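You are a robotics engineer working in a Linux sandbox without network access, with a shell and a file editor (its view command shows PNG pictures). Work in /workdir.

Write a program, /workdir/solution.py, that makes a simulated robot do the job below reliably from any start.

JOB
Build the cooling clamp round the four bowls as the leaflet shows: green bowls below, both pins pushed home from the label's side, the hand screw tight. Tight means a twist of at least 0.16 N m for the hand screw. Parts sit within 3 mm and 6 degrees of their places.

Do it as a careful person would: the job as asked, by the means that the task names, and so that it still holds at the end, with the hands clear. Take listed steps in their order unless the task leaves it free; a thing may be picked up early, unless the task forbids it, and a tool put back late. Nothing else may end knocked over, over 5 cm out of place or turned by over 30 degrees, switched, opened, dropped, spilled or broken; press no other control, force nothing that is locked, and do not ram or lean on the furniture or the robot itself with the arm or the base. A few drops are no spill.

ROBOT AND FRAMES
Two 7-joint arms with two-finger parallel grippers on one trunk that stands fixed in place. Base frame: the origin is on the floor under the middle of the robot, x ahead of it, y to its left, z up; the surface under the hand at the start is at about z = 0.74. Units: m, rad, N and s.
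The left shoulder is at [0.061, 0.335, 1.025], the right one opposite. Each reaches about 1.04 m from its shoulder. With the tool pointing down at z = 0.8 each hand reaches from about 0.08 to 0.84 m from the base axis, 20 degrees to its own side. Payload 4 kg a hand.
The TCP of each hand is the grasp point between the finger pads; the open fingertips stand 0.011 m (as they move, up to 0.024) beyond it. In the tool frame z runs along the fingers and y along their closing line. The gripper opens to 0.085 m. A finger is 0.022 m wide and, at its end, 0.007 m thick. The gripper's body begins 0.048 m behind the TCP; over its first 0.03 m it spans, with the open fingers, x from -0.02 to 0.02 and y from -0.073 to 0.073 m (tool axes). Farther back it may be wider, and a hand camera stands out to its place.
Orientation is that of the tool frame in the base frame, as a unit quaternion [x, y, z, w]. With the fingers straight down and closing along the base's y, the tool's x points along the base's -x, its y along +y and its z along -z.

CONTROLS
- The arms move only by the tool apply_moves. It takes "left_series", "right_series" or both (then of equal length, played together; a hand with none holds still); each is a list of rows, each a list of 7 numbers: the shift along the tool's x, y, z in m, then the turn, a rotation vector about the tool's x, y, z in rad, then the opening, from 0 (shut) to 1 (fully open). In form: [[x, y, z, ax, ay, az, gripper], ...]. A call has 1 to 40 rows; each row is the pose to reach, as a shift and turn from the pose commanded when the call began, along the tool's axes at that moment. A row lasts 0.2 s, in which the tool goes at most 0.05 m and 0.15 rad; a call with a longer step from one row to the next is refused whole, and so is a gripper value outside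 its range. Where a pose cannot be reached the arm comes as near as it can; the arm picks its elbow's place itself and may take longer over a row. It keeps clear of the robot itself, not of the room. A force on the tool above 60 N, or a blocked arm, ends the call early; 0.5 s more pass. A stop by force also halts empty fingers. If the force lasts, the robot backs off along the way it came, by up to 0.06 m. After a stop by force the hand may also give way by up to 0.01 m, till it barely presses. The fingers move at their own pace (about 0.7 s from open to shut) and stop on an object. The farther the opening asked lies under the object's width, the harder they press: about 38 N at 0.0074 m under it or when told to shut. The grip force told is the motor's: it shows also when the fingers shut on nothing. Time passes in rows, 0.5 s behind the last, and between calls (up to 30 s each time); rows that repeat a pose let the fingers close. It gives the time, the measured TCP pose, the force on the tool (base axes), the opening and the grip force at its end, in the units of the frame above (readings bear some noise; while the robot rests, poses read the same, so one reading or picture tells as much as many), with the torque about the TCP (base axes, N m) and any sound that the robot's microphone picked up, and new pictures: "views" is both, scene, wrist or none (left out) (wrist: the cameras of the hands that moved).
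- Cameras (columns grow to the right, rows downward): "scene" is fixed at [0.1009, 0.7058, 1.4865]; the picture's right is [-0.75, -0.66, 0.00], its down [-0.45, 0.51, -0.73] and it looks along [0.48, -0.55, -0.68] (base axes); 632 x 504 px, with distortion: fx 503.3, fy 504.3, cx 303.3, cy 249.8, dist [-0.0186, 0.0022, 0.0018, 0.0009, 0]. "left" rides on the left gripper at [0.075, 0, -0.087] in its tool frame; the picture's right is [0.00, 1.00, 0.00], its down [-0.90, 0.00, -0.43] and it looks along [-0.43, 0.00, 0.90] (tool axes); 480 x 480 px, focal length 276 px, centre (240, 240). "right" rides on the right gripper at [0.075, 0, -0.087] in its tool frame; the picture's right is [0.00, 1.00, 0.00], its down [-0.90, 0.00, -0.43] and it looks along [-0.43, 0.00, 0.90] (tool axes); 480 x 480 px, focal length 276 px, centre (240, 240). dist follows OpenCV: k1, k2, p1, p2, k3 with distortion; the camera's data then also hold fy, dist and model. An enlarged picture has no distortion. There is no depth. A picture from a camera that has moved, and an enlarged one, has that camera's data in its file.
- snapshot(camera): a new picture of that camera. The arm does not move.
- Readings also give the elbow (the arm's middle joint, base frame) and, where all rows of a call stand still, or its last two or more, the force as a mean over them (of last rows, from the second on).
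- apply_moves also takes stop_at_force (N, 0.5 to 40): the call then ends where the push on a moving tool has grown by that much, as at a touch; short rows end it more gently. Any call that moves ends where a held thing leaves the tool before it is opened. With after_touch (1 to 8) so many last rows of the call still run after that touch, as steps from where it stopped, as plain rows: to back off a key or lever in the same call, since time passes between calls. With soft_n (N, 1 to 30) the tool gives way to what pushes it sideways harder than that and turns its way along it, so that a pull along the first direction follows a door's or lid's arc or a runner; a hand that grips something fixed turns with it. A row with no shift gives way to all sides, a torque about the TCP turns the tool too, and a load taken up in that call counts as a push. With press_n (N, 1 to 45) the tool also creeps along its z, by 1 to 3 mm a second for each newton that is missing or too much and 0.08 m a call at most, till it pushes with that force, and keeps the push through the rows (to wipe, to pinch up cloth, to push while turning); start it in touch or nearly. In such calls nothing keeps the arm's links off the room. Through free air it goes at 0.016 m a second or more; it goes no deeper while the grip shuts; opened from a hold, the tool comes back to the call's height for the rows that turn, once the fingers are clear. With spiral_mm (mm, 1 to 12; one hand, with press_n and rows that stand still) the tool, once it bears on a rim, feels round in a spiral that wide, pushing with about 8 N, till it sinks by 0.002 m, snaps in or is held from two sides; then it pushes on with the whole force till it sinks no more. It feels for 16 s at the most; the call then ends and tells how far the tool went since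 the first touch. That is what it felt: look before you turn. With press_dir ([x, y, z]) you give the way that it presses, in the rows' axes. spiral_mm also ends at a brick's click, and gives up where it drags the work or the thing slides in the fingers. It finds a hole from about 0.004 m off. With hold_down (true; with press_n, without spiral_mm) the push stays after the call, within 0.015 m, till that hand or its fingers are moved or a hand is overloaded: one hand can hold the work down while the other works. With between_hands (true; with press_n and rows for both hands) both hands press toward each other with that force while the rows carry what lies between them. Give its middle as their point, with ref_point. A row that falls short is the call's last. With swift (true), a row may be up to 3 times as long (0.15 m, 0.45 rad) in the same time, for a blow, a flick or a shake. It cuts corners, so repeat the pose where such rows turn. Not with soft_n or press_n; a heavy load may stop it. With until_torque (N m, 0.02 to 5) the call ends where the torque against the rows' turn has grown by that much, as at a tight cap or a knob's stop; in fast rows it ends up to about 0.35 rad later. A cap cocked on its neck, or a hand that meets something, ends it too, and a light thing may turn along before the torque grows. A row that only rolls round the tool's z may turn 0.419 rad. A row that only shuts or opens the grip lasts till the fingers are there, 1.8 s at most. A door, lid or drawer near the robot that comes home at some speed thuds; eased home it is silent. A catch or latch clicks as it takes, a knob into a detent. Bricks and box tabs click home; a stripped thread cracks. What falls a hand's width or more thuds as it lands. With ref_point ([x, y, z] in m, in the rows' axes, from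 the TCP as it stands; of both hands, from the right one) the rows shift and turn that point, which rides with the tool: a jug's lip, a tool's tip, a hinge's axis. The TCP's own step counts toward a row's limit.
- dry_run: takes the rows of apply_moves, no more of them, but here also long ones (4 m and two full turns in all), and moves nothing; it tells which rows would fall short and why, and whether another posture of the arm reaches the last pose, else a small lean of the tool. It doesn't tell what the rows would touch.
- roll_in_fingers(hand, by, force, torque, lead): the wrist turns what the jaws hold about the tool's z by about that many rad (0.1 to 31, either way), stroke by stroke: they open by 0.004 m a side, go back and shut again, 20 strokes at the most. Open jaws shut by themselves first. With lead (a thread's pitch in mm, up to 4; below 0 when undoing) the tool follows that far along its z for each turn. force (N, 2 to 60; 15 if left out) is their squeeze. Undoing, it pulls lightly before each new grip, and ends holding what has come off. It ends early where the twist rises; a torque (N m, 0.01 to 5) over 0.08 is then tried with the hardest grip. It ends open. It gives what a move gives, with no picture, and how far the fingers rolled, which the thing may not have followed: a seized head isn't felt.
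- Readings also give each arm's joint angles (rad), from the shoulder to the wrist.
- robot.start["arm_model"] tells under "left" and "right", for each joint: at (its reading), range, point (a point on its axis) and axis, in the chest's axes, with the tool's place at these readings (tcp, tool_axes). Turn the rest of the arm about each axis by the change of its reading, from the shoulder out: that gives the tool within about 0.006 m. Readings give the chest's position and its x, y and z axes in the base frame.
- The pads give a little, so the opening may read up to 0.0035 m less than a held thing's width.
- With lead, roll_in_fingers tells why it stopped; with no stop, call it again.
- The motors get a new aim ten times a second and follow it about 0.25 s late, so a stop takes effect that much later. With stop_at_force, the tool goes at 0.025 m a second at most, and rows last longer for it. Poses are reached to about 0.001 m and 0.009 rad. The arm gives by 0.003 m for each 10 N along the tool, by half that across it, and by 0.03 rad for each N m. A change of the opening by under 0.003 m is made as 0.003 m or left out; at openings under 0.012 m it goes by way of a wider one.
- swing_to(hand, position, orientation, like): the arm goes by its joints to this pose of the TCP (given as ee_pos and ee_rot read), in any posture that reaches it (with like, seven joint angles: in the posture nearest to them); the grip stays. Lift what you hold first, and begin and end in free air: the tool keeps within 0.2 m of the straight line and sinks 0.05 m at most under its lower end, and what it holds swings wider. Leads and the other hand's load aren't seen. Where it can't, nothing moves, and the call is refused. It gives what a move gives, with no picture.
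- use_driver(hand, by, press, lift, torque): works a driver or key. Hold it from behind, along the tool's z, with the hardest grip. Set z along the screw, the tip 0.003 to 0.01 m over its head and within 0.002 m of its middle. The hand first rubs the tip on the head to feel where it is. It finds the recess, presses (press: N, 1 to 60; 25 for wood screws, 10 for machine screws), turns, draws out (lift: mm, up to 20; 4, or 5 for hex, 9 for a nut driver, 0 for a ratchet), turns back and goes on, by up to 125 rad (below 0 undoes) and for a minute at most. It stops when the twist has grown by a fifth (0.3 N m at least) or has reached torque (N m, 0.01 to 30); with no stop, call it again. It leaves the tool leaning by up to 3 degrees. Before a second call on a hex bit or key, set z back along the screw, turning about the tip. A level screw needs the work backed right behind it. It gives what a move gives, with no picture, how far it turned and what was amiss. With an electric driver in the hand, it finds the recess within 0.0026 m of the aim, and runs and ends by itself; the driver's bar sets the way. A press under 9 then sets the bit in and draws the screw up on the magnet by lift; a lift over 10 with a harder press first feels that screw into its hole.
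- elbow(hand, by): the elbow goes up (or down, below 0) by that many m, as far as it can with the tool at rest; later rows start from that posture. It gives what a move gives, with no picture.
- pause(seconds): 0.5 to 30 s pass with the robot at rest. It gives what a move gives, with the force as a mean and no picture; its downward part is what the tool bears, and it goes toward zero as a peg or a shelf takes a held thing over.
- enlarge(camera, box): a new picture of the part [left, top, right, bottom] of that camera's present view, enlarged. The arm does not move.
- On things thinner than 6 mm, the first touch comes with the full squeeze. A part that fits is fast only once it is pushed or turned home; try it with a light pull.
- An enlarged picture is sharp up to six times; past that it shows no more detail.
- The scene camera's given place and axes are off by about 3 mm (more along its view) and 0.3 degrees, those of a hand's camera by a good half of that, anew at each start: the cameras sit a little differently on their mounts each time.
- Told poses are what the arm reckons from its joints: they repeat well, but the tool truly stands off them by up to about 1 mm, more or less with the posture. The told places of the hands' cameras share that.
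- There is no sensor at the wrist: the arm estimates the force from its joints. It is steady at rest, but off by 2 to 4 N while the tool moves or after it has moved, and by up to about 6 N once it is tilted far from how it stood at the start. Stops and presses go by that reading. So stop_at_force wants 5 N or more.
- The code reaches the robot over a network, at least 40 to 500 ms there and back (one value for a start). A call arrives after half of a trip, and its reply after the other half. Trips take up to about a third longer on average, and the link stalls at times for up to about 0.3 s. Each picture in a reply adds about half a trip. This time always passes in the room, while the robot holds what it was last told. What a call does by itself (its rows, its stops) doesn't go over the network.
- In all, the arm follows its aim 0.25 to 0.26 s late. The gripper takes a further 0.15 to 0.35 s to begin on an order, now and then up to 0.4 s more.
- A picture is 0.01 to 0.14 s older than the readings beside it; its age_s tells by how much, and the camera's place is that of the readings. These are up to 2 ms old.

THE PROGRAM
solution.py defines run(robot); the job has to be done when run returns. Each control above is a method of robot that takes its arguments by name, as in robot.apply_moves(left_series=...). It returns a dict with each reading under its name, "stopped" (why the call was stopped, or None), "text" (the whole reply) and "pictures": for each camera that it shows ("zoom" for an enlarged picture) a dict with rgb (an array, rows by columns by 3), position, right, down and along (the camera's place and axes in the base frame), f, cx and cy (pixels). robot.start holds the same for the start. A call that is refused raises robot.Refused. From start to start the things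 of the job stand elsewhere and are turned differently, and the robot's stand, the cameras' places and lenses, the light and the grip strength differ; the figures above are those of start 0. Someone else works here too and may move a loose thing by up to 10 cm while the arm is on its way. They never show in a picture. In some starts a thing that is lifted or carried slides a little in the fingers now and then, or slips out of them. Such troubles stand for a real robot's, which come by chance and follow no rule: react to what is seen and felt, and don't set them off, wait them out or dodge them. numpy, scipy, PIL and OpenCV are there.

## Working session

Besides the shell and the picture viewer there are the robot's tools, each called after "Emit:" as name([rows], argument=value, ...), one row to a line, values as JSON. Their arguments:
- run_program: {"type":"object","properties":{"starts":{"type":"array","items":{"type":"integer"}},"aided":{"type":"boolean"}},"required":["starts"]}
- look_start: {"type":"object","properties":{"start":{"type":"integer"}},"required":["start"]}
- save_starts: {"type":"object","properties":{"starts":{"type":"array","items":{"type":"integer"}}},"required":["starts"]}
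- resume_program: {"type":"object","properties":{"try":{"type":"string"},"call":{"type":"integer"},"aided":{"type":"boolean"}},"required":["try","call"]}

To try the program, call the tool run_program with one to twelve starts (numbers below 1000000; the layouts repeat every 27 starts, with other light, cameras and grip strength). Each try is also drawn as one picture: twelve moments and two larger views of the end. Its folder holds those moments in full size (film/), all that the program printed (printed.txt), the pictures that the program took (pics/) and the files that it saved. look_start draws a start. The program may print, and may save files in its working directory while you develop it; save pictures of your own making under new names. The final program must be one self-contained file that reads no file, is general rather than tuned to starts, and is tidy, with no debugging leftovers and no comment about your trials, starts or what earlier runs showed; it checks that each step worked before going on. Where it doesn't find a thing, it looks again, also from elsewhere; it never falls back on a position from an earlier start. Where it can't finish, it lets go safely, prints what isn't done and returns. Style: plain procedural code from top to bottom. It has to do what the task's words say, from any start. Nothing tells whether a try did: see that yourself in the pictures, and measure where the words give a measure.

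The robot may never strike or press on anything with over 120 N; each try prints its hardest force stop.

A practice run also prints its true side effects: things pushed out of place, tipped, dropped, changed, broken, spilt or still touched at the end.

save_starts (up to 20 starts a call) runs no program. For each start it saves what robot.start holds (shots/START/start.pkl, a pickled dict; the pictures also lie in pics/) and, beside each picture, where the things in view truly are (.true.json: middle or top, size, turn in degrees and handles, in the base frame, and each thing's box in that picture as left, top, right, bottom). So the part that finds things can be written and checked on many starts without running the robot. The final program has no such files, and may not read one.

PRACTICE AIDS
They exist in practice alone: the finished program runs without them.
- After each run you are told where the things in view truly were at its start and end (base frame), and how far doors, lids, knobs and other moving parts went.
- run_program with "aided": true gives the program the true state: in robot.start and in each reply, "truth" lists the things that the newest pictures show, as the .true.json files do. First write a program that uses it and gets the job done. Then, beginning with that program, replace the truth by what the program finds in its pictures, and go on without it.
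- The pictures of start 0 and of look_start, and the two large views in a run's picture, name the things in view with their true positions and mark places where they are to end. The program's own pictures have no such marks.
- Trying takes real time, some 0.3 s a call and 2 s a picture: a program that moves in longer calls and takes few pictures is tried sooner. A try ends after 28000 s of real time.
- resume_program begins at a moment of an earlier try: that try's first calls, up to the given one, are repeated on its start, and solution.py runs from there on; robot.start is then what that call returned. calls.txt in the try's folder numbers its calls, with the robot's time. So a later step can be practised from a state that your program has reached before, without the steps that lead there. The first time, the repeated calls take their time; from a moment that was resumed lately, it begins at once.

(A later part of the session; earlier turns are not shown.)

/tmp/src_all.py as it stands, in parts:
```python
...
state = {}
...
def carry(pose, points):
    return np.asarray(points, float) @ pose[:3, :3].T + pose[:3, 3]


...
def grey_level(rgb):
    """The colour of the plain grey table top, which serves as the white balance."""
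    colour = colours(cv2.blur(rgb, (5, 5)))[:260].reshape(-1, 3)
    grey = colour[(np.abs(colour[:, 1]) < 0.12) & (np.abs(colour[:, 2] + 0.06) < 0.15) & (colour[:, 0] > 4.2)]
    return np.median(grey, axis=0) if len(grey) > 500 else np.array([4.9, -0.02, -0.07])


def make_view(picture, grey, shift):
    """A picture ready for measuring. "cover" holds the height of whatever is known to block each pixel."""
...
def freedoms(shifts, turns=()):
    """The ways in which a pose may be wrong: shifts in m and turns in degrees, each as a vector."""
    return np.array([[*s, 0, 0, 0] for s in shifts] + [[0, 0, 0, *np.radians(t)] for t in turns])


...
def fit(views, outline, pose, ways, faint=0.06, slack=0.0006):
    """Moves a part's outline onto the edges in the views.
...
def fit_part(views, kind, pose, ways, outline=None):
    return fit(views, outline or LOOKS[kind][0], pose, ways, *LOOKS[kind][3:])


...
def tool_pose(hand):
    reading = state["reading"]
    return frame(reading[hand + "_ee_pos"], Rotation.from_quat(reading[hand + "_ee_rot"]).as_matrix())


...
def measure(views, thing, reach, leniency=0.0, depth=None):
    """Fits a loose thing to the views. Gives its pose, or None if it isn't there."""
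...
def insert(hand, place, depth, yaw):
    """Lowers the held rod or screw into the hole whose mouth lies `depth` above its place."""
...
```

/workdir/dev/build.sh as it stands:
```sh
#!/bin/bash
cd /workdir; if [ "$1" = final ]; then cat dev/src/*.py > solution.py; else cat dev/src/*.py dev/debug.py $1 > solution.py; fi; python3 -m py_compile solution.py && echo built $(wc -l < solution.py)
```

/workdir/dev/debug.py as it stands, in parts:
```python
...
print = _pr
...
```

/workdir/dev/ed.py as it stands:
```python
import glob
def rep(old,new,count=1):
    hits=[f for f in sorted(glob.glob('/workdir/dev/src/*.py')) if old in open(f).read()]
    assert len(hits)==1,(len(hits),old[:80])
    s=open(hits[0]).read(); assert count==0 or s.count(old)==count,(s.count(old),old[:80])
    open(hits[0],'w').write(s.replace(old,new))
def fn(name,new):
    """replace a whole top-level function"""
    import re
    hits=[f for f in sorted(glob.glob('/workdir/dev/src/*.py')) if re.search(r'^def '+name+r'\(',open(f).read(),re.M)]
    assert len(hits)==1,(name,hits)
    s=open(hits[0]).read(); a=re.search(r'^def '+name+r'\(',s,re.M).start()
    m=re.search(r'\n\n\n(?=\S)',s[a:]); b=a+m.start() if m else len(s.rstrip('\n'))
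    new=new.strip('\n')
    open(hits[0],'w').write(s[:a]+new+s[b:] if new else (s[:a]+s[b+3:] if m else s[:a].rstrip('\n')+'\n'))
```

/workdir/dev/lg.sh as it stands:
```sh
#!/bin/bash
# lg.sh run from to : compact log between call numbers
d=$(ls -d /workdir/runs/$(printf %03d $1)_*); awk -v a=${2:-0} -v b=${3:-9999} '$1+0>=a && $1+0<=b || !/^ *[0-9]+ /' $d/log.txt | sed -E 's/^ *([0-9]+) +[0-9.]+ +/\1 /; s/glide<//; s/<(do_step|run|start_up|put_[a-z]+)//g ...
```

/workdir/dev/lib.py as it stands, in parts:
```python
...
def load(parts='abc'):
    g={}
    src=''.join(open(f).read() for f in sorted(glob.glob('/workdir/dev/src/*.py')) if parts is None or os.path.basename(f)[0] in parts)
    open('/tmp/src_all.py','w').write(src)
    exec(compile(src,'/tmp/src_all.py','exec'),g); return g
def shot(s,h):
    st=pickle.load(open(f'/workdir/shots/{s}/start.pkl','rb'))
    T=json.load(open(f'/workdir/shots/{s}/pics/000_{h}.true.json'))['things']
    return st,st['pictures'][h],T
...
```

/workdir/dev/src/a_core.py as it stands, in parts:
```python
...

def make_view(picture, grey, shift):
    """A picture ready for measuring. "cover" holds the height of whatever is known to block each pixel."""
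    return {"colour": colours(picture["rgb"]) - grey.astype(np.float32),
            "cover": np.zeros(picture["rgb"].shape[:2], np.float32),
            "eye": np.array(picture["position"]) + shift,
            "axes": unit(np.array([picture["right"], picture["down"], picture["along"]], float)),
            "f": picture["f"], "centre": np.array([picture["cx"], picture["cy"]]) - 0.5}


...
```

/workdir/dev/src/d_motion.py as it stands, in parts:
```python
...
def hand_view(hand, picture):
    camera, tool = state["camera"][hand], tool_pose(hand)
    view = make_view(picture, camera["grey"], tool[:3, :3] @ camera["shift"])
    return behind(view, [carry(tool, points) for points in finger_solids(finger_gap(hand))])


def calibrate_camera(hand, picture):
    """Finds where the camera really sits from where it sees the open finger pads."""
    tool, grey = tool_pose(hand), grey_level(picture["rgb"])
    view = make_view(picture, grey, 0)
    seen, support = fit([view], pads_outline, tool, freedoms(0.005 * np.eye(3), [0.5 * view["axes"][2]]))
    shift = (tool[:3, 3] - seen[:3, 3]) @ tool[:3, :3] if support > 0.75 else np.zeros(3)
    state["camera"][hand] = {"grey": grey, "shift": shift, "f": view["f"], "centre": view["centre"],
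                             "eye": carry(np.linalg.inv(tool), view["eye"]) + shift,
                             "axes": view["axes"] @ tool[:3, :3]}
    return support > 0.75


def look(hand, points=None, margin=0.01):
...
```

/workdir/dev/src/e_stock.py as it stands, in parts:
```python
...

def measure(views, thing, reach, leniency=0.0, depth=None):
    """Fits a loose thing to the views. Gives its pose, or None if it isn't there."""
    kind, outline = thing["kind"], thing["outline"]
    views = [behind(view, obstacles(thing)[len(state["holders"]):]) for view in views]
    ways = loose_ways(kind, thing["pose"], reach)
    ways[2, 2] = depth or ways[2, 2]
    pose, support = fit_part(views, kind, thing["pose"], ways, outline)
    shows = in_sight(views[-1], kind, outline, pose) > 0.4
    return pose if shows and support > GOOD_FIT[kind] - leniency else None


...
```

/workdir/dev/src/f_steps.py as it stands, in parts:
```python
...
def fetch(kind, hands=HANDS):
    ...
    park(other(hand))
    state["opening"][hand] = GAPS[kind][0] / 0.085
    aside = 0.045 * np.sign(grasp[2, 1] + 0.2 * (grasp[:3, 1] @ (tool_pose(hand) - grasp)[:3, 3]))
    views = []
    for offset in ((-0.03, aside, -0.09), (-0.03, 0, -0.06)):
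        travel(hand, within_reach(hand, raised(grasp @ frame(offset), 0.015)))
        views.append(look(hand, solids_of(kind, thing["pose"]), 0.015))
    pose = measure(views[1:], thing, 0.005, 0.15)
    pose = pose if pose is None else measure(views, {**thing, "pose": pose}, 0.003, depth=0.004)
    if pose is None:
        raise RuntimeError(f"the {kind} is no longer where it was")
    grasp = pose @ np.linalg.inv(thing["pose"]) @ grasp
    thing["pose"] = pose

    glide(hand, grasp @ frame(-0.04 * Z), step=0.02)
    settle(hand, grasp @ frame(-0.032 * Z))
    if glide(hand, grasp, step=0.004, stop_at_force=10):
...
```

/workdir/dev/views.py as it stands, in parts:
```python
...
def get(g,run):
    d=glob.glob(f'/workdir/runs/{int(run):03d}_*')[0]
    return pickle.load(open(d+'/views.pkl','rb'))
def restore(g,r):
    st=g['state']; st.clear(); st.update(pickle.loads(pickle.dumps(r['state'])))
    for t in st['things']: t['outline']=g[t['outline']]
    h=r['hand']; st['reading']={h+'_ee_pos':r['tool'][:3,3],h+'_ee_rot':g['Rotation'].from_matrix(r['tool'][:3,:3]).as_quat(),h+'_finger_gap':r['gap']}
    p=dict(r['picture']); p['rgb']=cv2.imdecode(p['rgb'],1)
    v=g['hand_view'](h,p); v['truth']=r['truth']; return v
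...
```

View /tmp/a.png

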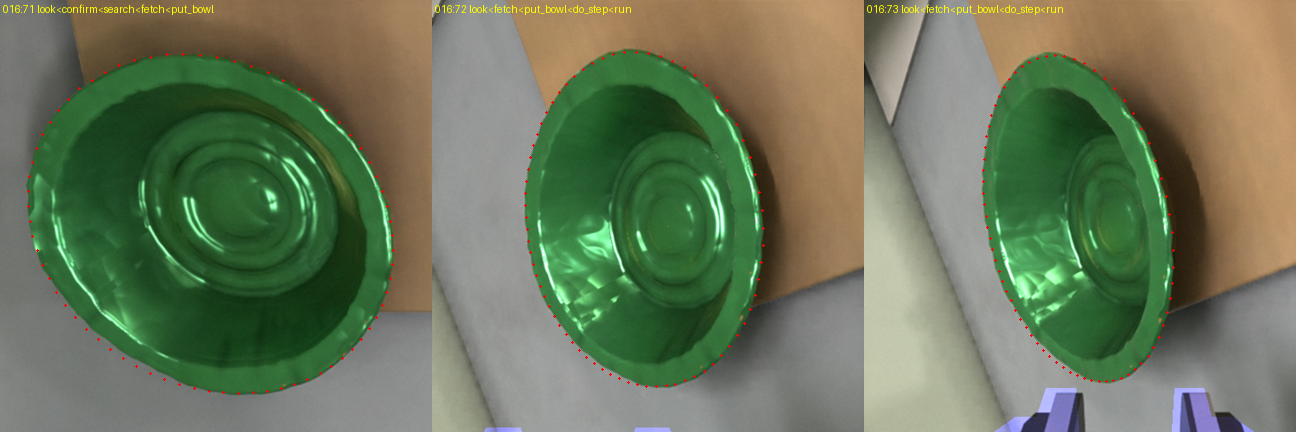

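```bash
cd /workdir; dev/lg.sh 16 130 185 200
```

```text
130 R fetch 4 [721.2 -308.9 857.2] yaw -0 F [-1.1 1.3 1.3] gap 31.6/0 
131 R settle<fetch 2 [723.4 -309.1 850] yaw 0 F [-1 0.7 0.3] gap 31.6/0 
132 R settle<fetch 2 [724.7 -309.3 850.2] yaw -0 F [-2.5 1.9 -1.2] gap 31.6/0 
133 R fetch 10 [734.5 -309 818.8] yaw -0 F [-1.4 -0.2 -1.6] gap 31.6/0 
134 R set_gap<fetch 4 [734.7 -308.5 819.2] yaw -0 F [0.2 1.2 0.6] gap 10.1/38 
135 R fetch 7 [734.4 -309.1 859.3] yaw -0 F [-1.7 2 -1.9] gap 10.1/38 
137 R travel<hover 25 [492.8 -21.3 865.7] yaw 0 F [-1.8 0 -1.6] gap 10.1/38 
139 fit rod measure_load<hover<insert v [56] sup 1.00 moved [1.2 0 1] 0.4deg tilt 0.3 err [-0.2 1 0.7] truth [494 -22 836] y-90 t0
139 fit rod measure_load<hover<insert v [56] sup 0.92 moved [3 0.1 -1.2] 2.9deg tilt 2.8 err [-0 1 -1.6] truth [494 -22 836] y-90 t0
139 fit rod measure_load<hover<insert v [56] sup 0.95 moved [4 0.1 -2.2] 5.8deg tilt 5.7 err [-1 1 -2.8] truth [494 -22 836] y-90 t0
139 fit base update_base<hover<insert v [55] sup 0.99 moved [0.2 0.3 0.4] err [-0.2 0.9 1.1] truth [545 30 815] y-90 t0
140 R settle<insert 2 [492.5 -20.5 858.3] yaw 0 F [-2.6 1.8 -0.5] gap 10.1/38 
141 fit rod measure_load<insert v [57] sup 1.00 moved [-0.2 -0.1 0.1] 0.2deg tilt 0.5 err [0.2 0.6 0.4] truth [493 -21 829] y-90 t0
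141 fit rod measure_load<insert v [57] sup 1.00 moved [1.8 -0.1 -2.4] 2.3deg tilt 2.2 err [0.6 0.5 -2.2] truth [493 -21 829] y-90 t0
141 fit rod measure_load<insert v [57] sup 1.00 moved [3.4 -0.2 -4.6] 0.1deg tilt 0.2 err [3.7 0.3 -4.4] truth [493 -21 829] y-90 t0
142 fit base update_base<insert v [58] sup 0.99 moved [-0 -0 -0.2] err [-0.3 0.9 1] truth [545 30 815] y-90 t0
143 R settle<insert 2 [492.2 -20.5 858] yaw 0 F [-2.8 1 -1.2] gap 10.1/38 
144 R settle<insert 2 [492.6 -21.4 857.5] yaw -0 F [-2.9 1.4 -2.1] gap 10.1/38 
145 R lower<insert 17 [492.6 -20.5 829.1] yaw -0 F [0.1 1.7 2.9] gap 10.1/38 
146 R set_gap<let_go 4 [492.5 -20.6 827.2] yaw -0 F [0.3 1.9 -1.5] gap 24.4/0 
147 R let_go 5 [492.1 -20.5 857.9] yaw -0 F [-1.6 1.5 -2.3] gap 24.4/0 
149 R inspect 2 [492.5 -20.5 882.7] yaw -0 F [-1.3 2.8 -1.1] gap 24.4/0 
150 R travel<inspect 7 [442.3 -21.3 934.5] yaw 0 F [-0.7 1.4 -1.7] gap 85.1/0 
151 fit base update_base<inspect v [59] sup 0.99 moved [0.5 -0.5 -0.2] 0.1deg err [0.2 0.4 0.7] truth [545 30 815] y-90 t0
152 fit rod inspect v [60] sup 0.97 moved [-0.4 0.2 -0.2] 0.5deg tilt 0.5 err [-0.1 0.2 1] truth [493 -21 799] y-90 t0
152 ===== result rod 4 True
152 ===== bowl 1
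153 R travel<park 18 [519.2 -349.3 1032.3] yaw -45 F [0.1 2 -1.3] gap 85.1/0 
154 L travel<go_to_lookout 10 [566.5 210.2 1052.7] yaw 90 F [0.8 -0.2 -1.2] gap 85.1/0 
156 fit green bowl measure<confirm<search<fetch v [62] sup 0.99 moved [0.5 0.4 -0] 1.1deg tilt 0.8 err [-2.5 0.5 -0.7] truth [486 250 769] y102 t0
158 L travel<fetch 21 [408.7 179 895.1] yaw 150 F [1.9 -1.5 -1.4] gap 25.5/0 
160 L travel<fetch 6 [403.9 173 842.1] yaw 150 F [-0.6 -0.9 -0.5] gap 25.5/0 
161 fit green bowl measure<fetch v [64] sup 0.94 moved [-0.4 -2.2 -1.1] 1.3deg tilt 0.7 err [-2.8 -1.3 -1.8] truth [486 250 769] y102 t0
161 fit green bowl measure<fetch v [63, 64] sup 1.00 moved [0.2 -0.1 1.1] 1.5deg tilt 1.7 err [-2.2 -1.3 -0.7] truth [486 250 769] y102 t0
162 L fetch 4 [437 167.2 809.7] yaw 150 F [3.1 -1.5 0.3] gap 25.5/0 
163 L settle<fetch 2 [439 173.4 804.1] yaw 150 F [-0.2 -1.6 -1.4] gap 25.5/0 
164 L settle<fetch 2 [439.7 172.4 804.2] yaw 150 F [-1 -1.2 -1] gap 25.5/0 
165 L fetch 10 [451.8 193.9 784.3] yaw 150 F [3.5 0.9 -0.7] gap 25.5/0 
166 L set_gap<fetch 4 [452.4 194.6 786.1] yaw 150 F [0.6 0.7 1.3] gap 7.3/38 
167 L fetch 7 [452 193.8 824.2] yaw 150 F [1.3 -0.7 -1.4] gap 7.3/37 
169 L travel<hover 23 [483.9 19.8 883.6] yaw 100 F [0.9 -0.8 -1.2] gap 7.3/38 
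171 fit green bowl measure_load<hover v [66] sup 0.80 moved [-0.3 0.6 -0.1] 1.4deg tilt 1.4 err [0.3 0.2 -1] truth [544 31 865] y54 t2
171 fit green bowl measure_load<hover v [66] sup 0.98 moved [-2.9 0.3 0.4] 1.0deg tilt 1 err [-2.2 -0.1 -0.5] truth [544 31 865] y54 t2
171 fit green bowl measure_load<hover v [66] sup 0.98 moved [-3.2 0.2 0.6] 1.1deg tilt 1.1 err [-2.5 -0.2 -0.4] truth [544 31 865] y54 t2
171 fit base update_base<hover v [65] sup 0.93 moved [-3 -0.8 -0.9] 0.3deg err [-2.8 -0.4 -0.2] truth [545 30 815] y-90 t0
172 L settle 4 [484.6 18.4 854] yaw 100 F [2 -0.8 -2.4] gap 7.3/37 
173 L settle 2 [483.9 19.4 853.2] yaw 100 F [1.9 -0.8 -3.2] gap 7.3/38 
174 fit green bowl measure_load v [67] sup 0.90 moved [-0.2 -0.5 -0.1] 0.9deg tilt 0.8 err [-3.3 0 0.1] truth [545 30 835] y54 t1
174 fit green bowl measure_load v [67] sup 0.90 moved [-0.6 -0.8 0.2] 1.0deg tilt 0.9 err [-3.7 -0.3 0.4] truth [545 30 835] y54 t1
174 fit green bowl measure_load v [67] sup 0.94 moved [-0.7 -0.8 0.1] 0.9deg tilt 0.8 err [-3.8 -0.3 0.3] truth [545 30 835] y54 t1
175 L settle 2 [483.6 17.9 850.5] yaw 100 F [-0.3 -2 -1.7] gap 7.3/38 
176 L settle 2 [484.3 18.7 850.3] yaw 100 F [2.3 -0.6 -3.3] gap 7.3/37 
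177 L lower 27 [484.6 19.5 799.6] yaw 100 F [1.3 -0.8 -2.6] gap 7.3/38 
178 L set_gap<let_go 4 [484.6 19.5 799.7] yaw 100 F [1.3 -0.8 -2.6] gap 20.7/0 
179 L let_go 6 [448.9 13.7 819.4] yaw 100 F [0.9 -2.3 0.8] gap 20.7/0 
181 L inspect 2 [449.8 13.8 844.7] yaw 100 F [1.6 -1.8 -0.6] gap 20.7/0 
182 L travel<inspect 15 [542.8 97.3 849.7] yaw 90 F [1.5 0.9 -0.9] gap 85.1/0 
183 fit base update_base<inspect v [68] sup 0.87 moved [0.4 1 -0.3] err [-2.3 0.6 -0.5] truth [545 30 815] y-90 t0
184 fit green bowl inspect v [69] sup 0.92 moved [1.3 0 -0.3] 2.1deg tilt 2.1 err [-2.4 0.2 -0.5] truth [546 30 779] y53 t0
184 ===== result bowl 1 True
184 ===== bowl 2
185 L travel<go_to_lookout 18 [591.7 370.3 1052.2] yaw 90 F [1.9 -0.1 -0.9] gap 85.1/0 
```

```bash
cd /workdir; cat dev/lib.py | head -40; cat > /tmp/t.py <<'E'
import sys; sys.path.insert(0,'/workdir/dev')
from views import *
g=load(None); V=get(g,16)
for i in (72,73):
    v=restore(g,V[i]); st=g['state']
    print([(t['kind'],np.round(t['pose'][:3,3],3)) for t in st['things'] if 'bowl' in t['kind']], v['eye'])
    for s in g['obstacles']():
        c=g['behind'](v,[s])['cover']
        if (c>0).mean()>(v['cover']>0).mean()+.01: print(i,s.mean(0).round(3),(c>0).mean(), ((s-v['eye'])@v['axes'][2]).min())
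E
python3 /tmp/t.py
```

```text
import glob,json,pickle,sys,os
import numpy as np
from PIL import Image, ImageDraw
def load(parts='abc'):
    g={}
    src=''.join(open(f).read() for f in sorted(glob.glob('/workdir/dev/src/*.py')) if parts is None or os.path.basename(f)[0] in parts)
    open('/tmp/src_all.py','w').write(src)
    exec(compile(src,'/tmp/src_all.py','exec'),g); return g
def shot(s,h):
    st=pickle.load(open(f'/workdir/shots/{s}/start.pkl','rb'))
    T=json.load(open(f'/workdir/shots/{s}/pics/000_{h}.true.json'))['things']
    return st,st['pictures'][h],T
def draw(g,view,items,k=2,gain=1.0,box=None):
    c=view['colour']; G=c[...,0]-(c[...,1]+c[...,2])/3
    rgb=np.clip((np.exp(np.dstack([G+c[...,1],G,G+c[...,2]])+5.1)-8)*gain,0,255).astype(np.uint8)
    im=Image.fromarray(rgb); o=np.zeros(2)
    if box is not None: im=im.crop(box); o=np.array(box[:2])
    im=im.resize((int(im.size[0]*k),int(im.size[1]*k)),Image.BICUBIC); d=ImageDraw.Draw(im)
    for outline,pose,col in items:
        rows=outline(g['carry'](np.linalg.inv(pose),view['eye'])); P=g['carry'](pose,rows[:,:3])
        P=P[g['visible'](view,P,g['project'](view,P))]
        for u,v in (g['project'](view,P)+0.5-o)*k: d.ellipse([u-1,v-1,u+1,v+1],fill=col)
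    return im
def montage(ims,cols,out='/tmp/a.png',labels=None):
    w=max(i.size[0] for i in ims);h=max(i.size[1] for i in ims)
    M=Image.new('RGB',(w*cols,h*((len(ims)+cols-1)//cols)))
    for i,im in enumerate(ims):
        M.paste(im,(w*(i%cols),h*(i//cols)))
        if labels: ImageDraw.Draw(M).text((w*(i%cols)+3,h*(i//cols)+3),labels[i],fill=(255,255,0))
    M.save(out)
np.set_printoptions(precision=4,suppress=True,linewidth=180)
def residuals(g,view,outline,pose,reach=6,faint=0.05):
    """per point offset (mm, along image normal = outward) ; nan if unseen"""
    rows=outline(g['carry'](np.linalg.inv(pose),view['eye'])); P=g['carry'](pose,rows[:,:3]); px=g['project'](view,P)
    d=g['unit'](g['project'](view,P+1e-4*rows[:,3:6]@pose[:3,:3].T)-px); n=d[:,::-1]*[-1,1]
    c,step=g['edge_profiles'](view,px,n,rows[:,6:],reach); r=np.arange(len(c))
    pk=np.argmax(c*np.exp(-0.5*((np.arange(33)-16)/7.)**2),1).clip(1,31); b,t,a=(c[r,pk+k] for k in(-1,0,1))
    off=(pk-16+(0.5*(a-b)/np.maximum(2*t-a-b,1e-6)).clip(-1,1))*step*np.linalg.norm(P-view['eye'],axis=1)/view['f']*1000
    ok=(t>faint)&g['visible'](view,P,px)
    return np.where(ok,off,np.nan)
[('green bowl', array([0.731, 0.434, 0.785])), ('gold bowl', array([0.699, 0.247, 0.786])), ('gold bowl', array([0.503, 0.441, 0.79 ]))] [0.5641 0.4759 0.95  ]
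72 [0.731 0.435 0.769] 0.35467881944444446 0.1752347373657106
[('green bowl', array([0.731, 0.434, 0.785])), ('gold bowl', array([0.699, 0.247, 0.786])), ('gold bowl', array([0.503, 0.441, 0.79 ]))] [0.5578 0.4808 0.8966]
73 [0.731 0.435 0.769] 0.29342447916666664 0.14820249999515994
```

```bash
cd /workdir; cat > /tmp/t.py <<'E'
import sys; sys.path.insert(0,'/workdir/dev')
from views import *
g=load(None); V=get(g,16)
v=restore(g,V[70]); st=g['state']
for h in ('left','right'): print(h, st['camera'][h]['shift']*1000)
ims=[]
for i,r in enumerate(V):
    if r['gap']>.084 and r['picture']['f']<280:
        v=restore(g,r); tool=r['tool']; v['cover']*=0
        seen,s=g['fit']([v],g['pads_outline'],tool,g['freedoms'](0.005*np.eye(3),[0.5*v['axes'][2]]))
        print(i,r['hand'],'%.2f'%s,((seen[:3,3]-tool[:3,3])@tool[:3,:3]*1000).round(2))
E
python3 /tmp/t.py; grep -n "fit base" runs/016*/log.txt | sed -E 's/.*v \[([0-9]+)\].*err (\[[^]]*\]).*/\1 \2/' | tr '\n' ';'
```

```text
left [-3.0491  1.8902  1.8285]
right [-2.6634  0.2241  2.504 ]
0 left 1.00 [ 0. -0. -0.]
1 right 0.96 [-0.84 -1.48 -0.29]
10 left 0.98 [ 0.26  3.02 -0.2 ]
16 left 0.98 [ 0.17  2.79 -0.26]
17 right 0.99 [-0.48 -1.53 -0.38]
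25 right 0.98 [ 0.05 -0.1  -0.2 ]
27 right 0.97 [-0.54 -1.66 -0.16]
35 right 1.00 [ 0.42 -0.47 -0.32]
37 right 0.95 [-0.62 -1.41 -0.11]
45 right 1.00 [ 0.02 -0.25  0.1 ]
47 right 0.99 [-0.53 -1.38  0.31]
51 right 0.92 [-0.78 -1.38  0.14]
59 right 1.00 [ 0.2  -0.33 -0.35]
61 left 0.99 [-0.02  3.08 -0.1 ]
68 left 0.93 [-0.03  3.1   0.4 ]
70 left 0.98 [ 0.34  3.12 -0.11]
74 left 0.98 [ 0.29  2.73 -0.15]
78 left 0.98 [-0.11  2.86  0.36]
82 left 0.98 [0.05 2.98 0.17]
1:  0    0.0    fit base fit_base<find_base<start_up<run v [0] sup 0.95 moved [-1.6 1.9 0.6] 0.3deg tilt 0.0 ;21 [-0.6 0.8 1.2];24 [-0.8 0.9 1.4];25 [-0.5 0.6 1.1];31 [-1.2 1.0 1.5];34 [-1.3 0.8 1.4];35 [-1.2 0.8 1.2];41 [-0.5 0.7 1.2];44 [-0.7 0.7 1.0];45 [-0.4 0.6 0.8];55 [-0.2 0.9 1.1];58 [-0.3 0.9 1.0];59 [0.2 0.4 0.7];65 [-2.8 -0.4 -0.2];68 [-2.3 0.6 -0.5];
```

```bash
cd /workdir; cat > /tmp/t.py <<'E'
import sys; sys.path.insert(0,'/workdir/dev')
from views import *
g=load(None); V=get(g,16)
for i,r in enumerate(V):
    if r['gap']>.084 and r['picture']['f']<280 and i in (0,1,10,16,17,25,27,35,61,68):
        v=restore(g,r); tool=r['tool']; v['cover']*=0; p=r['picture']
        seen,s=g['fit']([v],g['pads_outline'],tool,g['freedoms'](0.005*np.eye(3),[0.5*v['axes'][2]]))
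        A=np.array([p['right'],p['down'],p['along']])@tool[:3,:3]
        print(i,r['hand'],'yaw %.0f'%g['lean_and_yaw'](r['hand'],tool)[1],'eye',(g['carry'](np.linalg.inv(tool),p['position'])*1000).round(2),A[0].round(4),A[2].round(4),'padpx',g['project'](v,g['carry'](seen,[[0.011,0.0435,0.0076],[0.011,-0.0435,0.0076]])).round(1).ravel())
E
python3 /tmp/t.py
```

```text
0 left yaw 0 eye [ 76.3  -1.5 -86.9] [0.0008 1.     0.0007] [-0.4308 -0.0002  0.9025] padpx [347.2 279.9 129.7 280.4]
1 right yaw -90 eye [ 75.05  -1.25 -87.88] [ 0.0014  1.     -0.0003] [-0.4307  0.001   0.9026] padpx [346.8 280.1 129.2 280.1]
10 left yaw 90 eye [ 76.48   1.41 -87.11] [0.0008 1.     0.    ] [-0.43    0.0003  0.9028] padpx [347.4 280.  129.8 280.4]
16 left yaw 90 eye [ 76.48   1.21 -87.11] [ 0.0005  1.     -0.0002] [-0.4305  0.0004  0.9025] padpx [347.3 280.  129.6 280.6]
17 right yaw -90 eye [ 75.38  -1.18 -88.01] [ 0.0004  1.     -0.0003] [-0.4305  0.0004  0.9026] padpx [346.7 280.  129.1 280.1]
25 right yaw 15 eye [ 75.82   0.24 -87.65] [0.0007 1.     0.0004] [-0.4307 -0.      0.9025] padpx [347.  280.2 129.1 279.9]
27 right yaw -90 eye [ 75.35  -1.3  -87.62] [0.0009 1.     0.0005] [-0.4313 -0.      0.9022] padpx [346.9 280.2 129.1 280.1]
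35 right yaw -15 eye [ 76.16   0.01 -87.73] [0.0012 1.     0.0016] [-0.4305 -0.001   0.9026] padpx [346.9 280.1 128.9 280.2]
61 left yaw 90 eye [ 76.05   1.55 -87.09] [0.0007 1.     0.0008] [-0.4285 -0.0003  0.9036] padpx [347.4 280.1 129.7 280.4]
68 left yaw 90 eye [ 76.27   1.48 -86.49] [ 0.0004  1.     -0.0001] [-0.431   0.0002  0.9024] padpx [347.4 279.9 129.8 280.3]
```

```bash
cd /workdir; cat > /tmp/t.py <<'E'
import sys; sys.path.insert(0,'/workdir/dev')
from views import *
g=load(None); V=get(g,16); R=g['Rotation']
for h in ('left','right'):
    A=[];b=[];A2=[];b2=[]
    M0=g['unit'](np.array([[0,1,0],[-.9025,0,-.4306],[-.4306,0,.9025]]))
    for r in V:
        if r['hand']==h and r['picture']['f']<280:
            T=r['tool']; A.append(np.c_[T[:3,:3],np.eye(3)]); b.append(np.array(r['picture']['position'])-T[:3,3])
            p=r['picture']; C=np.array([p['right'],p['down'],p['along']]).T
            b2.append(R.from_matrix(C@(T[:3,:3]@M0.T).T).as_rotvec())
    A=np.vstack(A);b=np.concatenate(b); x=np.linalg.lstsq(A,b,rcond=None)[0]; print(h,x*1000,np.std(A@x-b)*1000)
    b2=np.concatenate(b2); x=np.linalg.lstsq(A,b2,rcond=None)[0]; print('  rot',np.degrees(x),np.degrees(np.std(A@x-b2)))
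print(V[1]['picture'].keys(), V[1]['picture']['right'], V[1]['picture']['position'])
for s in range(0,14):
    o=''
    for h in ('left','right'):
        st,p,T=shot(s,h); g['state'].update(reading=st,camera={}); g['calibrate_camera'](h,p); c=g['state']['camera'][h]
        o+=f" | {((c['eye']-c['shift'])*1000).round(1)} {(c['eye']*1000).round(1)} f{p['f']:.0f} {c['axes'][2].round(3)}"
    print(s,o)
print(st['left_ee_rot'],st['left_ee_pos'])
E
python3 /tmp/t.py
```

```text
left [ 74.8755  -0.1181 -86.9634  -1.4919  -1.4705   0.0522] 0.1316280520222584
  rot [-0.0147  0.0084 -0.0694 -0.0464 -0.0163 -0.0297] 0.04050840031591602
right [ 74.8727  -0.1616 -88.3051  -0.9567   0.4462  -0.6657] 0.1958699743053976
  rot [-0.0332 -0.0334 -0.3836  0.0204  0.0395 -0.3629] 0.038722597797453885
dict_keys(['position', 'right', 'down', 'along', 'f', 'cx', 'cy', 'age_s', 'rgb']) [ 1.      0.0014 -0.0025] [ 0.5954 -0.1652  1.1398]
0  | [ 76.3  -1.5 -86.9] [ 73.3   0.4 -85.1] f276 [-0.431 -0.     0.902] | [ 75.8   0.5 -87.7] [ 73.2   0.7 -85.1] f276 [-0.43  -0.001  0.903]
1  | [ 74.7   1.6 -87. ] [ 74.3  -0.9 -87.5] f276 [-0.429 -0.     0.903] | [ 74.1   0.4 -87.6] [ 77.1  -0.8 -88.9] f276 [-0.431 -0.001  0.903]
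2  | [ 75.6  -1.1 -87.1] [ 74.9   1.3 -89.4] f276 [-0.43   0.002  0.903] | [ 75.6  -0.1 -87.7] [ 75.1   1.8 -87.3] f276 [-0.429  0.003  0.903]
3  | [ 77.  -0. -87.] [ 72.8  -0.5 -86.1] f276 [-0.43   0.     0.903] | [ 75.7   1.  -87.6] [ 74.5   0.4 -87.1] f276 [-0.429 -0.     0.903]
4  | [ 76.3  -1.5 -87. ] [ 72.9   0.8 -83.1] f276 [-0.431  0.     0.902] | [ 75.9   0.1 -87.5] [ 76.9  -1.4 -89.1] f276 [-0.431  0.002  0.902]
5  | [ 74.7  -1.9 -86.9] [ 75.3   1.  -88.2] f276 [-0.43  -0.     0.903] | [ 75.8  -0.8 -87.7] [ 74.    0.2 -86.4] f276 [-0.429 -0.     0.903]
6  | [ 73.1  -0.1 -87.1] [ 76.3   0.4 -87.3] f276 [-0.43   0.001  0.903] | [ 74.6  -1.2 -87.7] [ 75.3   1.2 -83.3] f276 [-0.431  0.001  0.902]
7  | [ 76.3   1.5 -87.1] [ 75.2  -1.2 -87. ] f276 [-0.43  -0.     0.903] | [ 74.7   0.7 -87.3] [ 74.    0.1 -86.2] f276 [-0.43   0.     0.903]
8  | [ 76.2   0.6 -87.1] [ 75.2  -0.7 -86.2] f276 [-0.429  0.001  0.903] | [ 75.2   0.7 -87.6] [ 73.2  -1.8 -86.5] f276 [-0.429  0.001  0.903]
9  | [ 76.4   1.2 -87.1] [ 75.2  -0.8 -87.6] f276 [-0.43  -0.001  0.903] | [ 74.8   1.  -87.4] [ 76.2   0.6 -87.8] f276 [-0.432 -0.001  0.902]
10  | [ 74.2   0.7 -86.9] [ 74.8   1.  -84.6] f276 [-0.43   0.     0.903] | [ 74.4  -0.5 -87.5] [ 75.2  -0.9 -87.4] f276 [-0.43  -0.001  0.903]
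11  | [ 75.3  -1.6 -87.2] [ 73.2   0.4 -83.9] f276 [-0.429 -0.002  0.903] | [ 76.   -0.  -87.4] [ 77.    0.4 -87.5] f276 [-0.43  -0.002  0.903]
12  | [ 75.2  -1.5 -87.1] [ 76.8   0.6 -86.6] f276 [-0.43  -0.001  0.903] | [ 76.2  -0.3 -87.4] [ 77.8   0.7 -90.8] f276 [-0.43  -0.001  0.903]
13  | [ 73.5  -0.5 -87. ] [ 75.8   0.3 -87.4] f276 [-0.431  0.002  0.902] | [ 74.9  -0.6 -87.8] [ 77.9  -0.3 -87. ] f276 [-0.431  0.     0.902]
[0.0, 1.0, -0.001, 0.0] [0.4458, 0.1116, 1.0975]
```

```bash
cd /workdir; cat > /tmp/e.py <<'E'
import sys; sys.path.insert(0,'/workdir/dev')
from ed import *
rep('''def make_view(picture, grey, shift):''','''def make_view(picture, grey, eye):''')
rep('''"eye": np.array(picture["position"]) + shift,''','''"eye": np.array(eye),''')
rep('''make_view(picture, camera["grey"], tool[:3, :3] @ camera["shift"])''','''make_view(picture, camera["grey"], carry(tool, camera["eye"]))''')
fn('calibrate_camera','''
def calibrate_camera(hand, picture):
    """Finds where the camera really sits on the hand from where it sees the open finger pads."""
    tool, grey = tool_pose(hand), grey_level(picture["rgb"])
    view = make_view(picture, grey, picture["position"])
    seen, support = fit([view], pads_outline, tool, freedoms(0.005 * np.eye(3), [0.5 * view["axes"][2]]))
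    shift = tool[:3, 3] - seen[:3, 3] if support > 0.75 else 0
    state["camera"][hand] = {"grey": grey, "f": view["f"], "centre": view["centre"],
                             "eye": carry(np.linalg.inv(tool), view["eye"] + shift),
                             "axes": view["axes"] @ tool[:3, :3]}
    return support > 0.75
''')
rep('''def measure(views, thing, reach, leniency=0.0, depth=None):''','''def measure(views, thing, reach, leniency=0.0, depth=None, guess=None):''')
rep('''pose, support = fit_part(views, kind, thing["pose"], ways, outline)''','''pose, support = fit_part(views, kind, thing["pose"] if guess is None else guess, ways, outline)''')
rep('''measure(views, {**thing, "pose": pose}, 0.003, depth=0.004)''','''measure(views, thing, 0.003, depth=0.004, guess=pose)''')
E
python3 /tmp/e.py; cat > /tmp/t.py <<'E'
import sys; sys.path.insert(0,'/workdir/dev')
from views import *
g=load(None); V=get(g,16)
NAME = {'base':'clamp base','rod':'guide rod','green bowl':'green foil bowl','gold bowl':'gold foil bowl','former':'wooden former','yoke':'yoke bar','pin':'locking pin','screw':'hand screw'}
CEN = {'base':(0,0,.053),'rod':(0,0,.0375),'green bowl':(0,0,-.0155),'gold bowl':(0,0,-.0155),'former':(0,0,-.028),'yoke':(0,0,-.007),'pin':(0,0,-.016),'screw':(0,0,-.021)}
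for i,r in enumerate(V):
    F=[f for f in r['fits'] if f[4]>.7 and (f[0]=='base' or r['picture']['f']>280)]
    if not F or not r['truth'] or (r['hand']=='right' and 25<i<55): continue
    v=restore(g,r); f=F[0]
    p,s=g['fit_part']([v],f[0],f[3],f[5],g[f[1]]); c=g['carry'](p,CEN[f[0]])
    T=[t for t in r['truth'] if t['name']==NAME[f[0]]]
    if T: t=min(T,key=lambda t:np.linalg.norm(c-t['centre'])); print(i,r['hand'][0],f[0],r['who'].split('<')[1],'%.2f'%s,((c-t['centre'])*1000).round(1),end=' ; ')
E
python3 /tmp/t.py
```

```text
2 r rod confirm 0.93 [-0.   1.5  1.1] ; 3 r rod confirm 0.91 [-0.   1.1  0.8] ; 4 r rod confirm 0.89 [0.  1.4 0.9] ; 5 r rod confirm 0.89 [-0.1  1.3  1. ] ; 6 r former confirm 1.00 [ 0.7  0.5 -1.7] ; 7 r pin confirm 0.86 [-0.1  0.6 -1.8] ; 8 r pin confirm 0.86 [-0.4  1.1 -3.1] ; 9 r screw confirm 0.90 [ 0.   0.5 -1.2] ; 11 l green bowl confirm 0.96 [-0.2  1.3 -1.7] ; 12 l green bowl confirm 1.00 [0.  0.6 0.7] ; 13 l gold bowl confirm 1.00 [-0.2 -0.3  1.5] ; 14 l gold bowl confirm 0.83 [ 1.7 -4.5  5.2] ; 15 l yoke confirm 1.00 [0.9 1.  0.3] ; 18 r rod confirm 0.93 [-0.5  1.4  1.1] ; 19 r rod fetch 0.91 [-0.6  1.1  1. ] ; 20 r rod fetch 0.78 [-0.4  1.  -0. ] ; 21 r base hover 0.78 [-0.4  0.9  1.3] ; 22 r rod look_at_load 0.98 [0.7 0.3 0.3] ; 23 r rod look_at_load 0.93 [1.  1.2 0.7] ; 24 r base insert 0.74 [-0.6  1.   1.3] ; 25 r base inspect 0.88 [-0.6  0.8  1.1] ; 55 r base hover 0.72 [0.  0.7 0.8] ; 56 r rod look_at_load 1.00 [-0.1  0.5  0.4] ; 57 r rod look_at_load 1.00 [0.2 0.6 0. ] ; 58 r base insert 0.69 [-0.   0.9  0.3] ; 59 r base inspect 0.78 [0.3 0.7 0.5] ; 60 r rod inspect 0.68 [-0.3  0.6  1.1] ; 62 l green bowl confirm 0.99 [ 0.5  0.3 -1. ] ; 63 l green bowl fetch 0.99 [-0.  -0.4 -0.5] ; 64 l green bowl fetch 0.94 [ 0.1  0.  -0.9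] ; 65 l base hover 0.63 [ 0.2 -0.5 -0.2] ; 66 l green bowl look_at_load 0.98 [ 0.6  0.1 -0.4] ; 67 l green bowl look_at_load 0.91 [-2.  -0.1  1.9] ; 68 l base inspect 0.36 [ 0.6  0.9 -0.3] ; 69 l green bowl inspect 0.88 [ 0.3  0.5 -0.6] ; 71 l green bowl confirm 0.90 [0.8 1.7 0.3] ; 72 l green bowl fetch 1.00 [-0.1  0.9 -0.4] ; 73 l green bowl fetch 1.00 [ 0.1  0.8 -0.4] ; 75 l green bowl confirm 0.92 [0.9 1.7 0.4] ; 76 l green bowl fetch 1.00 [ 0.3  0.8 -0.3] ; 77 l green bowl fetch 1.00 [-0.1  0.9 -0.4] ; 79 l green bowl confirm 0.90 [0.8 1.7 0.4] ; 80 l green bowl fetch 1.00 [ 0.2  0.9 -0.3] ; 81 l green bowl fetch 1.00 [0.3 0.9 0. ] ; 83 l green bowl confirm 0.90 [0.8 1.8 0.4] ; 85 l green bowl fetch 1.00 [-0.1  0.7 -0.6] ; 
```

```bash
cd /workdir; dev/build.sh
```

```text
built 1351
```

Emit:
run_program(starts=[1,2], aided=true)

```text
start 1: the program ran to its end; ended at 376 s after 226 calls; force stops 0; side effects: none; picture: runs/017_start1/film.png
truly, at the start (base frame, m): guide rod middle [0.735, -0.095, 0.789], turned -90.0 degrees; guide rod middle [0.735, -0.15, 0.789], turned -90.0 degrees; guide rod middle [0.735, -0.205, 0.789], turned -90.0 degrees; guide rod middle [0.735, -0.26, 0.789], turned -90.0 degrees; green foil bowl middle [0.751, 0.526, 0.769], turned -129.0 degrees; green foil bowl middle [0.538, 0.297, 0.769], turned -90.0 degrees; gold foil bowl middle [0.702, 0.297, 0.769], turned -90.0 degrees; gold foil bowl middle [0.447, 0.507, 0.767], turned 31.0 degrees; wooden former middle [0.625, -0.17, 0.78], turned -90.0 degrees; yoke bar middle [0.71, 0.08, 0.759], turned -90.0 degrees; locking pin middle [0.519, -0.105, 0.767], turned -90.0 degrees; locking pin middle [0.519, -0.17, 0.767], turned -90.0 degrees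; hand screw middle [0.505, -0.25, 0.777], turned 90.0 degrees; clamp base middle [0.545, 0.08, 0.815], turned -90.0 degrees; clamp parts board middle [0.62, 0.08, 0.759], turned -90.0 degrees
truly, at the end (base frame, m): guide rod middle [0.597, 0.029, 0.799], turned -80.0 degrees; guide rod middle [0.493, 0.132, 0.799], turned -90.0 degrees; guide rod middle [0.494, 0.029, 0.799], turned -90.0 degrees; green foil bowl middle [0.542, 0.08, 0.786], turned -123.0 degrees; green foil bowl middle [0.545, 0.079, 0.779], turned -21.0 degrees; gold foil bowl middle [0.702, 0.297, 0.769], turned -90.0 degrees; gold foil bowl middle [0.447, 0.507, 0.767], turned 31.0 degrees; wooden former middle [0.625, -0.17, 0.78], turned -90.0 degrees; yoke bar middle [0.71, 0.08, 0.759], turned -90.0 degrees; locking pin middle [0.519, -0.105, 0.767], turned -90.0 degrees; locking pin middle [0.519, -0.17, 0.767], turned -90.0 degrees; hand screw middle [0.505, -0.25, 0.777], turned 90.0 degrees; clamp base middle [0.545, 0.08, 0.815], turned -90.0 degrees; clamp parts board middle [0.62, 0.08, 0.759], turned -90.0 degrees; cooling clamp leaflet middle [0.89, 0.08, 0.873], turned -90.0 degrees
rod 3: the rod is no longer where it was
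bowl 2: no hand gets there
bowl 2: the left hand did not get where it was sent
bowl 2: the left hand did not get where it was sent
bowl 2: the left hand did not get where it was sent
not done: bowl 2
 call last):
  File "solution.py", line 1347, in run
    try: _run(robot)
         ~~~~^^^^^^^
  File "solution.py", line 1282, in run
    park(hand)
    ~~~~^^^^^^
  File "solution.py", line 681, in park
    travel(hand, frame((0.52, middle + 0.38 * SIDE[hand], state["board"] + 0.28), tool_axes(45 * SIDE[hand])))
    ~~~~~~^^^^^^^^^^^^^^^^^^^^^^^^^^^^^^^^^^^^^^^^^^^^^^^^^^^^^^^^^^^^^^^^^^^^^^^^^^^^^^^^^^^^^^^^^^^^^^^^^^^^
  File "solution.py", line 674, in travel
    raise RuntimeError(f"the {hand} hand did not get where it was sent")
RuntimeError: the left hand did not get where it was sent

start 2: the program ran to its end; ended at 185 s after 122 calls; force stops 0; side effects: none; picture: runs/017_start2/film.png
truly, at the start (base frame, m): guide rod middle [0.735, -0.095, 0.789], turned -90.0 degrees; guide rod middle [0.735, -0.15, 0.789], turned -90.0 degrees; guide rod middle [0.735, -0.205, 0.789], turned -90.0 degrees; guide rod middle [0.735, -0.26, 0.789], turned -90.0 degrees; green foil bowl middle [0.779, 0.5, 0.769], turned -121.0 degrees; green foil bowl middle [0.538, 0.297, 0.769], turned -90.0 degrees; gold foil bowl middle [0.702, 0.297, 0.769], turned -90.0 degrees; gold foil bowl middle [0.513, 0.48, 0.769], turned 173.0 degrees; wooden former middle [0.625, -0.17, 0.78], turned -90.0 degrees; yoke bar middle [0.71, 0.08, 0.759], turned -90.0 degrees; locking pin middle [0.519, -0.105, 0.767], turned -90.0 degrees; locking pin middle [0.519, -0.17, 0.767], turned -90.0 degrees; hand screw middle [0.505, -0.25, 0.777], turned 90.0 degrees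; clamp base middle [0.545, 0.08, 0.815], turned -90.0 degrees; clamp parts board middle [0.62, 0.08, 0.759], turned -90.0 degrees
truly, at the end (base frame, m): guide rod middle [0.597, 0.029, 0.799], turned -80.0 degrees; guide rod middle [0.596, 0.132, 0.799], turned -60.0 degrees; guide rod middle [0.735, -0.205, 0.789], turned -90.0 degrees; guide rod middle [0.735, -0.26, 0.789], turned -90.0 degrees; green foil bowl middle [0.779, 0.5, 0.769], turned -121.0 degrees; green foil bowl middle [0.538, 0.297, 0.769], turned -90.0 degrees; gold foil bowl middle [0.702, 0.297, 0.769], turned -90.0 degrees; gold foil bowl middle [0.513, 0.48, 0.769], turned 173.0 degrees; wooden former middle [0.625, -0.17, 0.78], turned -90.0 degrees; yoke bar middle [0.71, 0.08, 0.759], turned -90.0 degrees; locking pin middle [0.519, -0.105, 0.767], turned -90.0 degrees; locking pin middle [0.519, -0.17, 0.767], turned -90.0 degrees; hand screw middle [0.505, -0.25, 0.777], turned 90.0 degrees; clamp base middle [0.545, 0.08, 0.815], turned -90.0 degrees
rod 3: the rod is no longer where it was
rod 3: the rod is no longer where it was
rod 3: the rod is no longer where it was
rod 3: the rod is no longer where it was
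not done: rod 3
```

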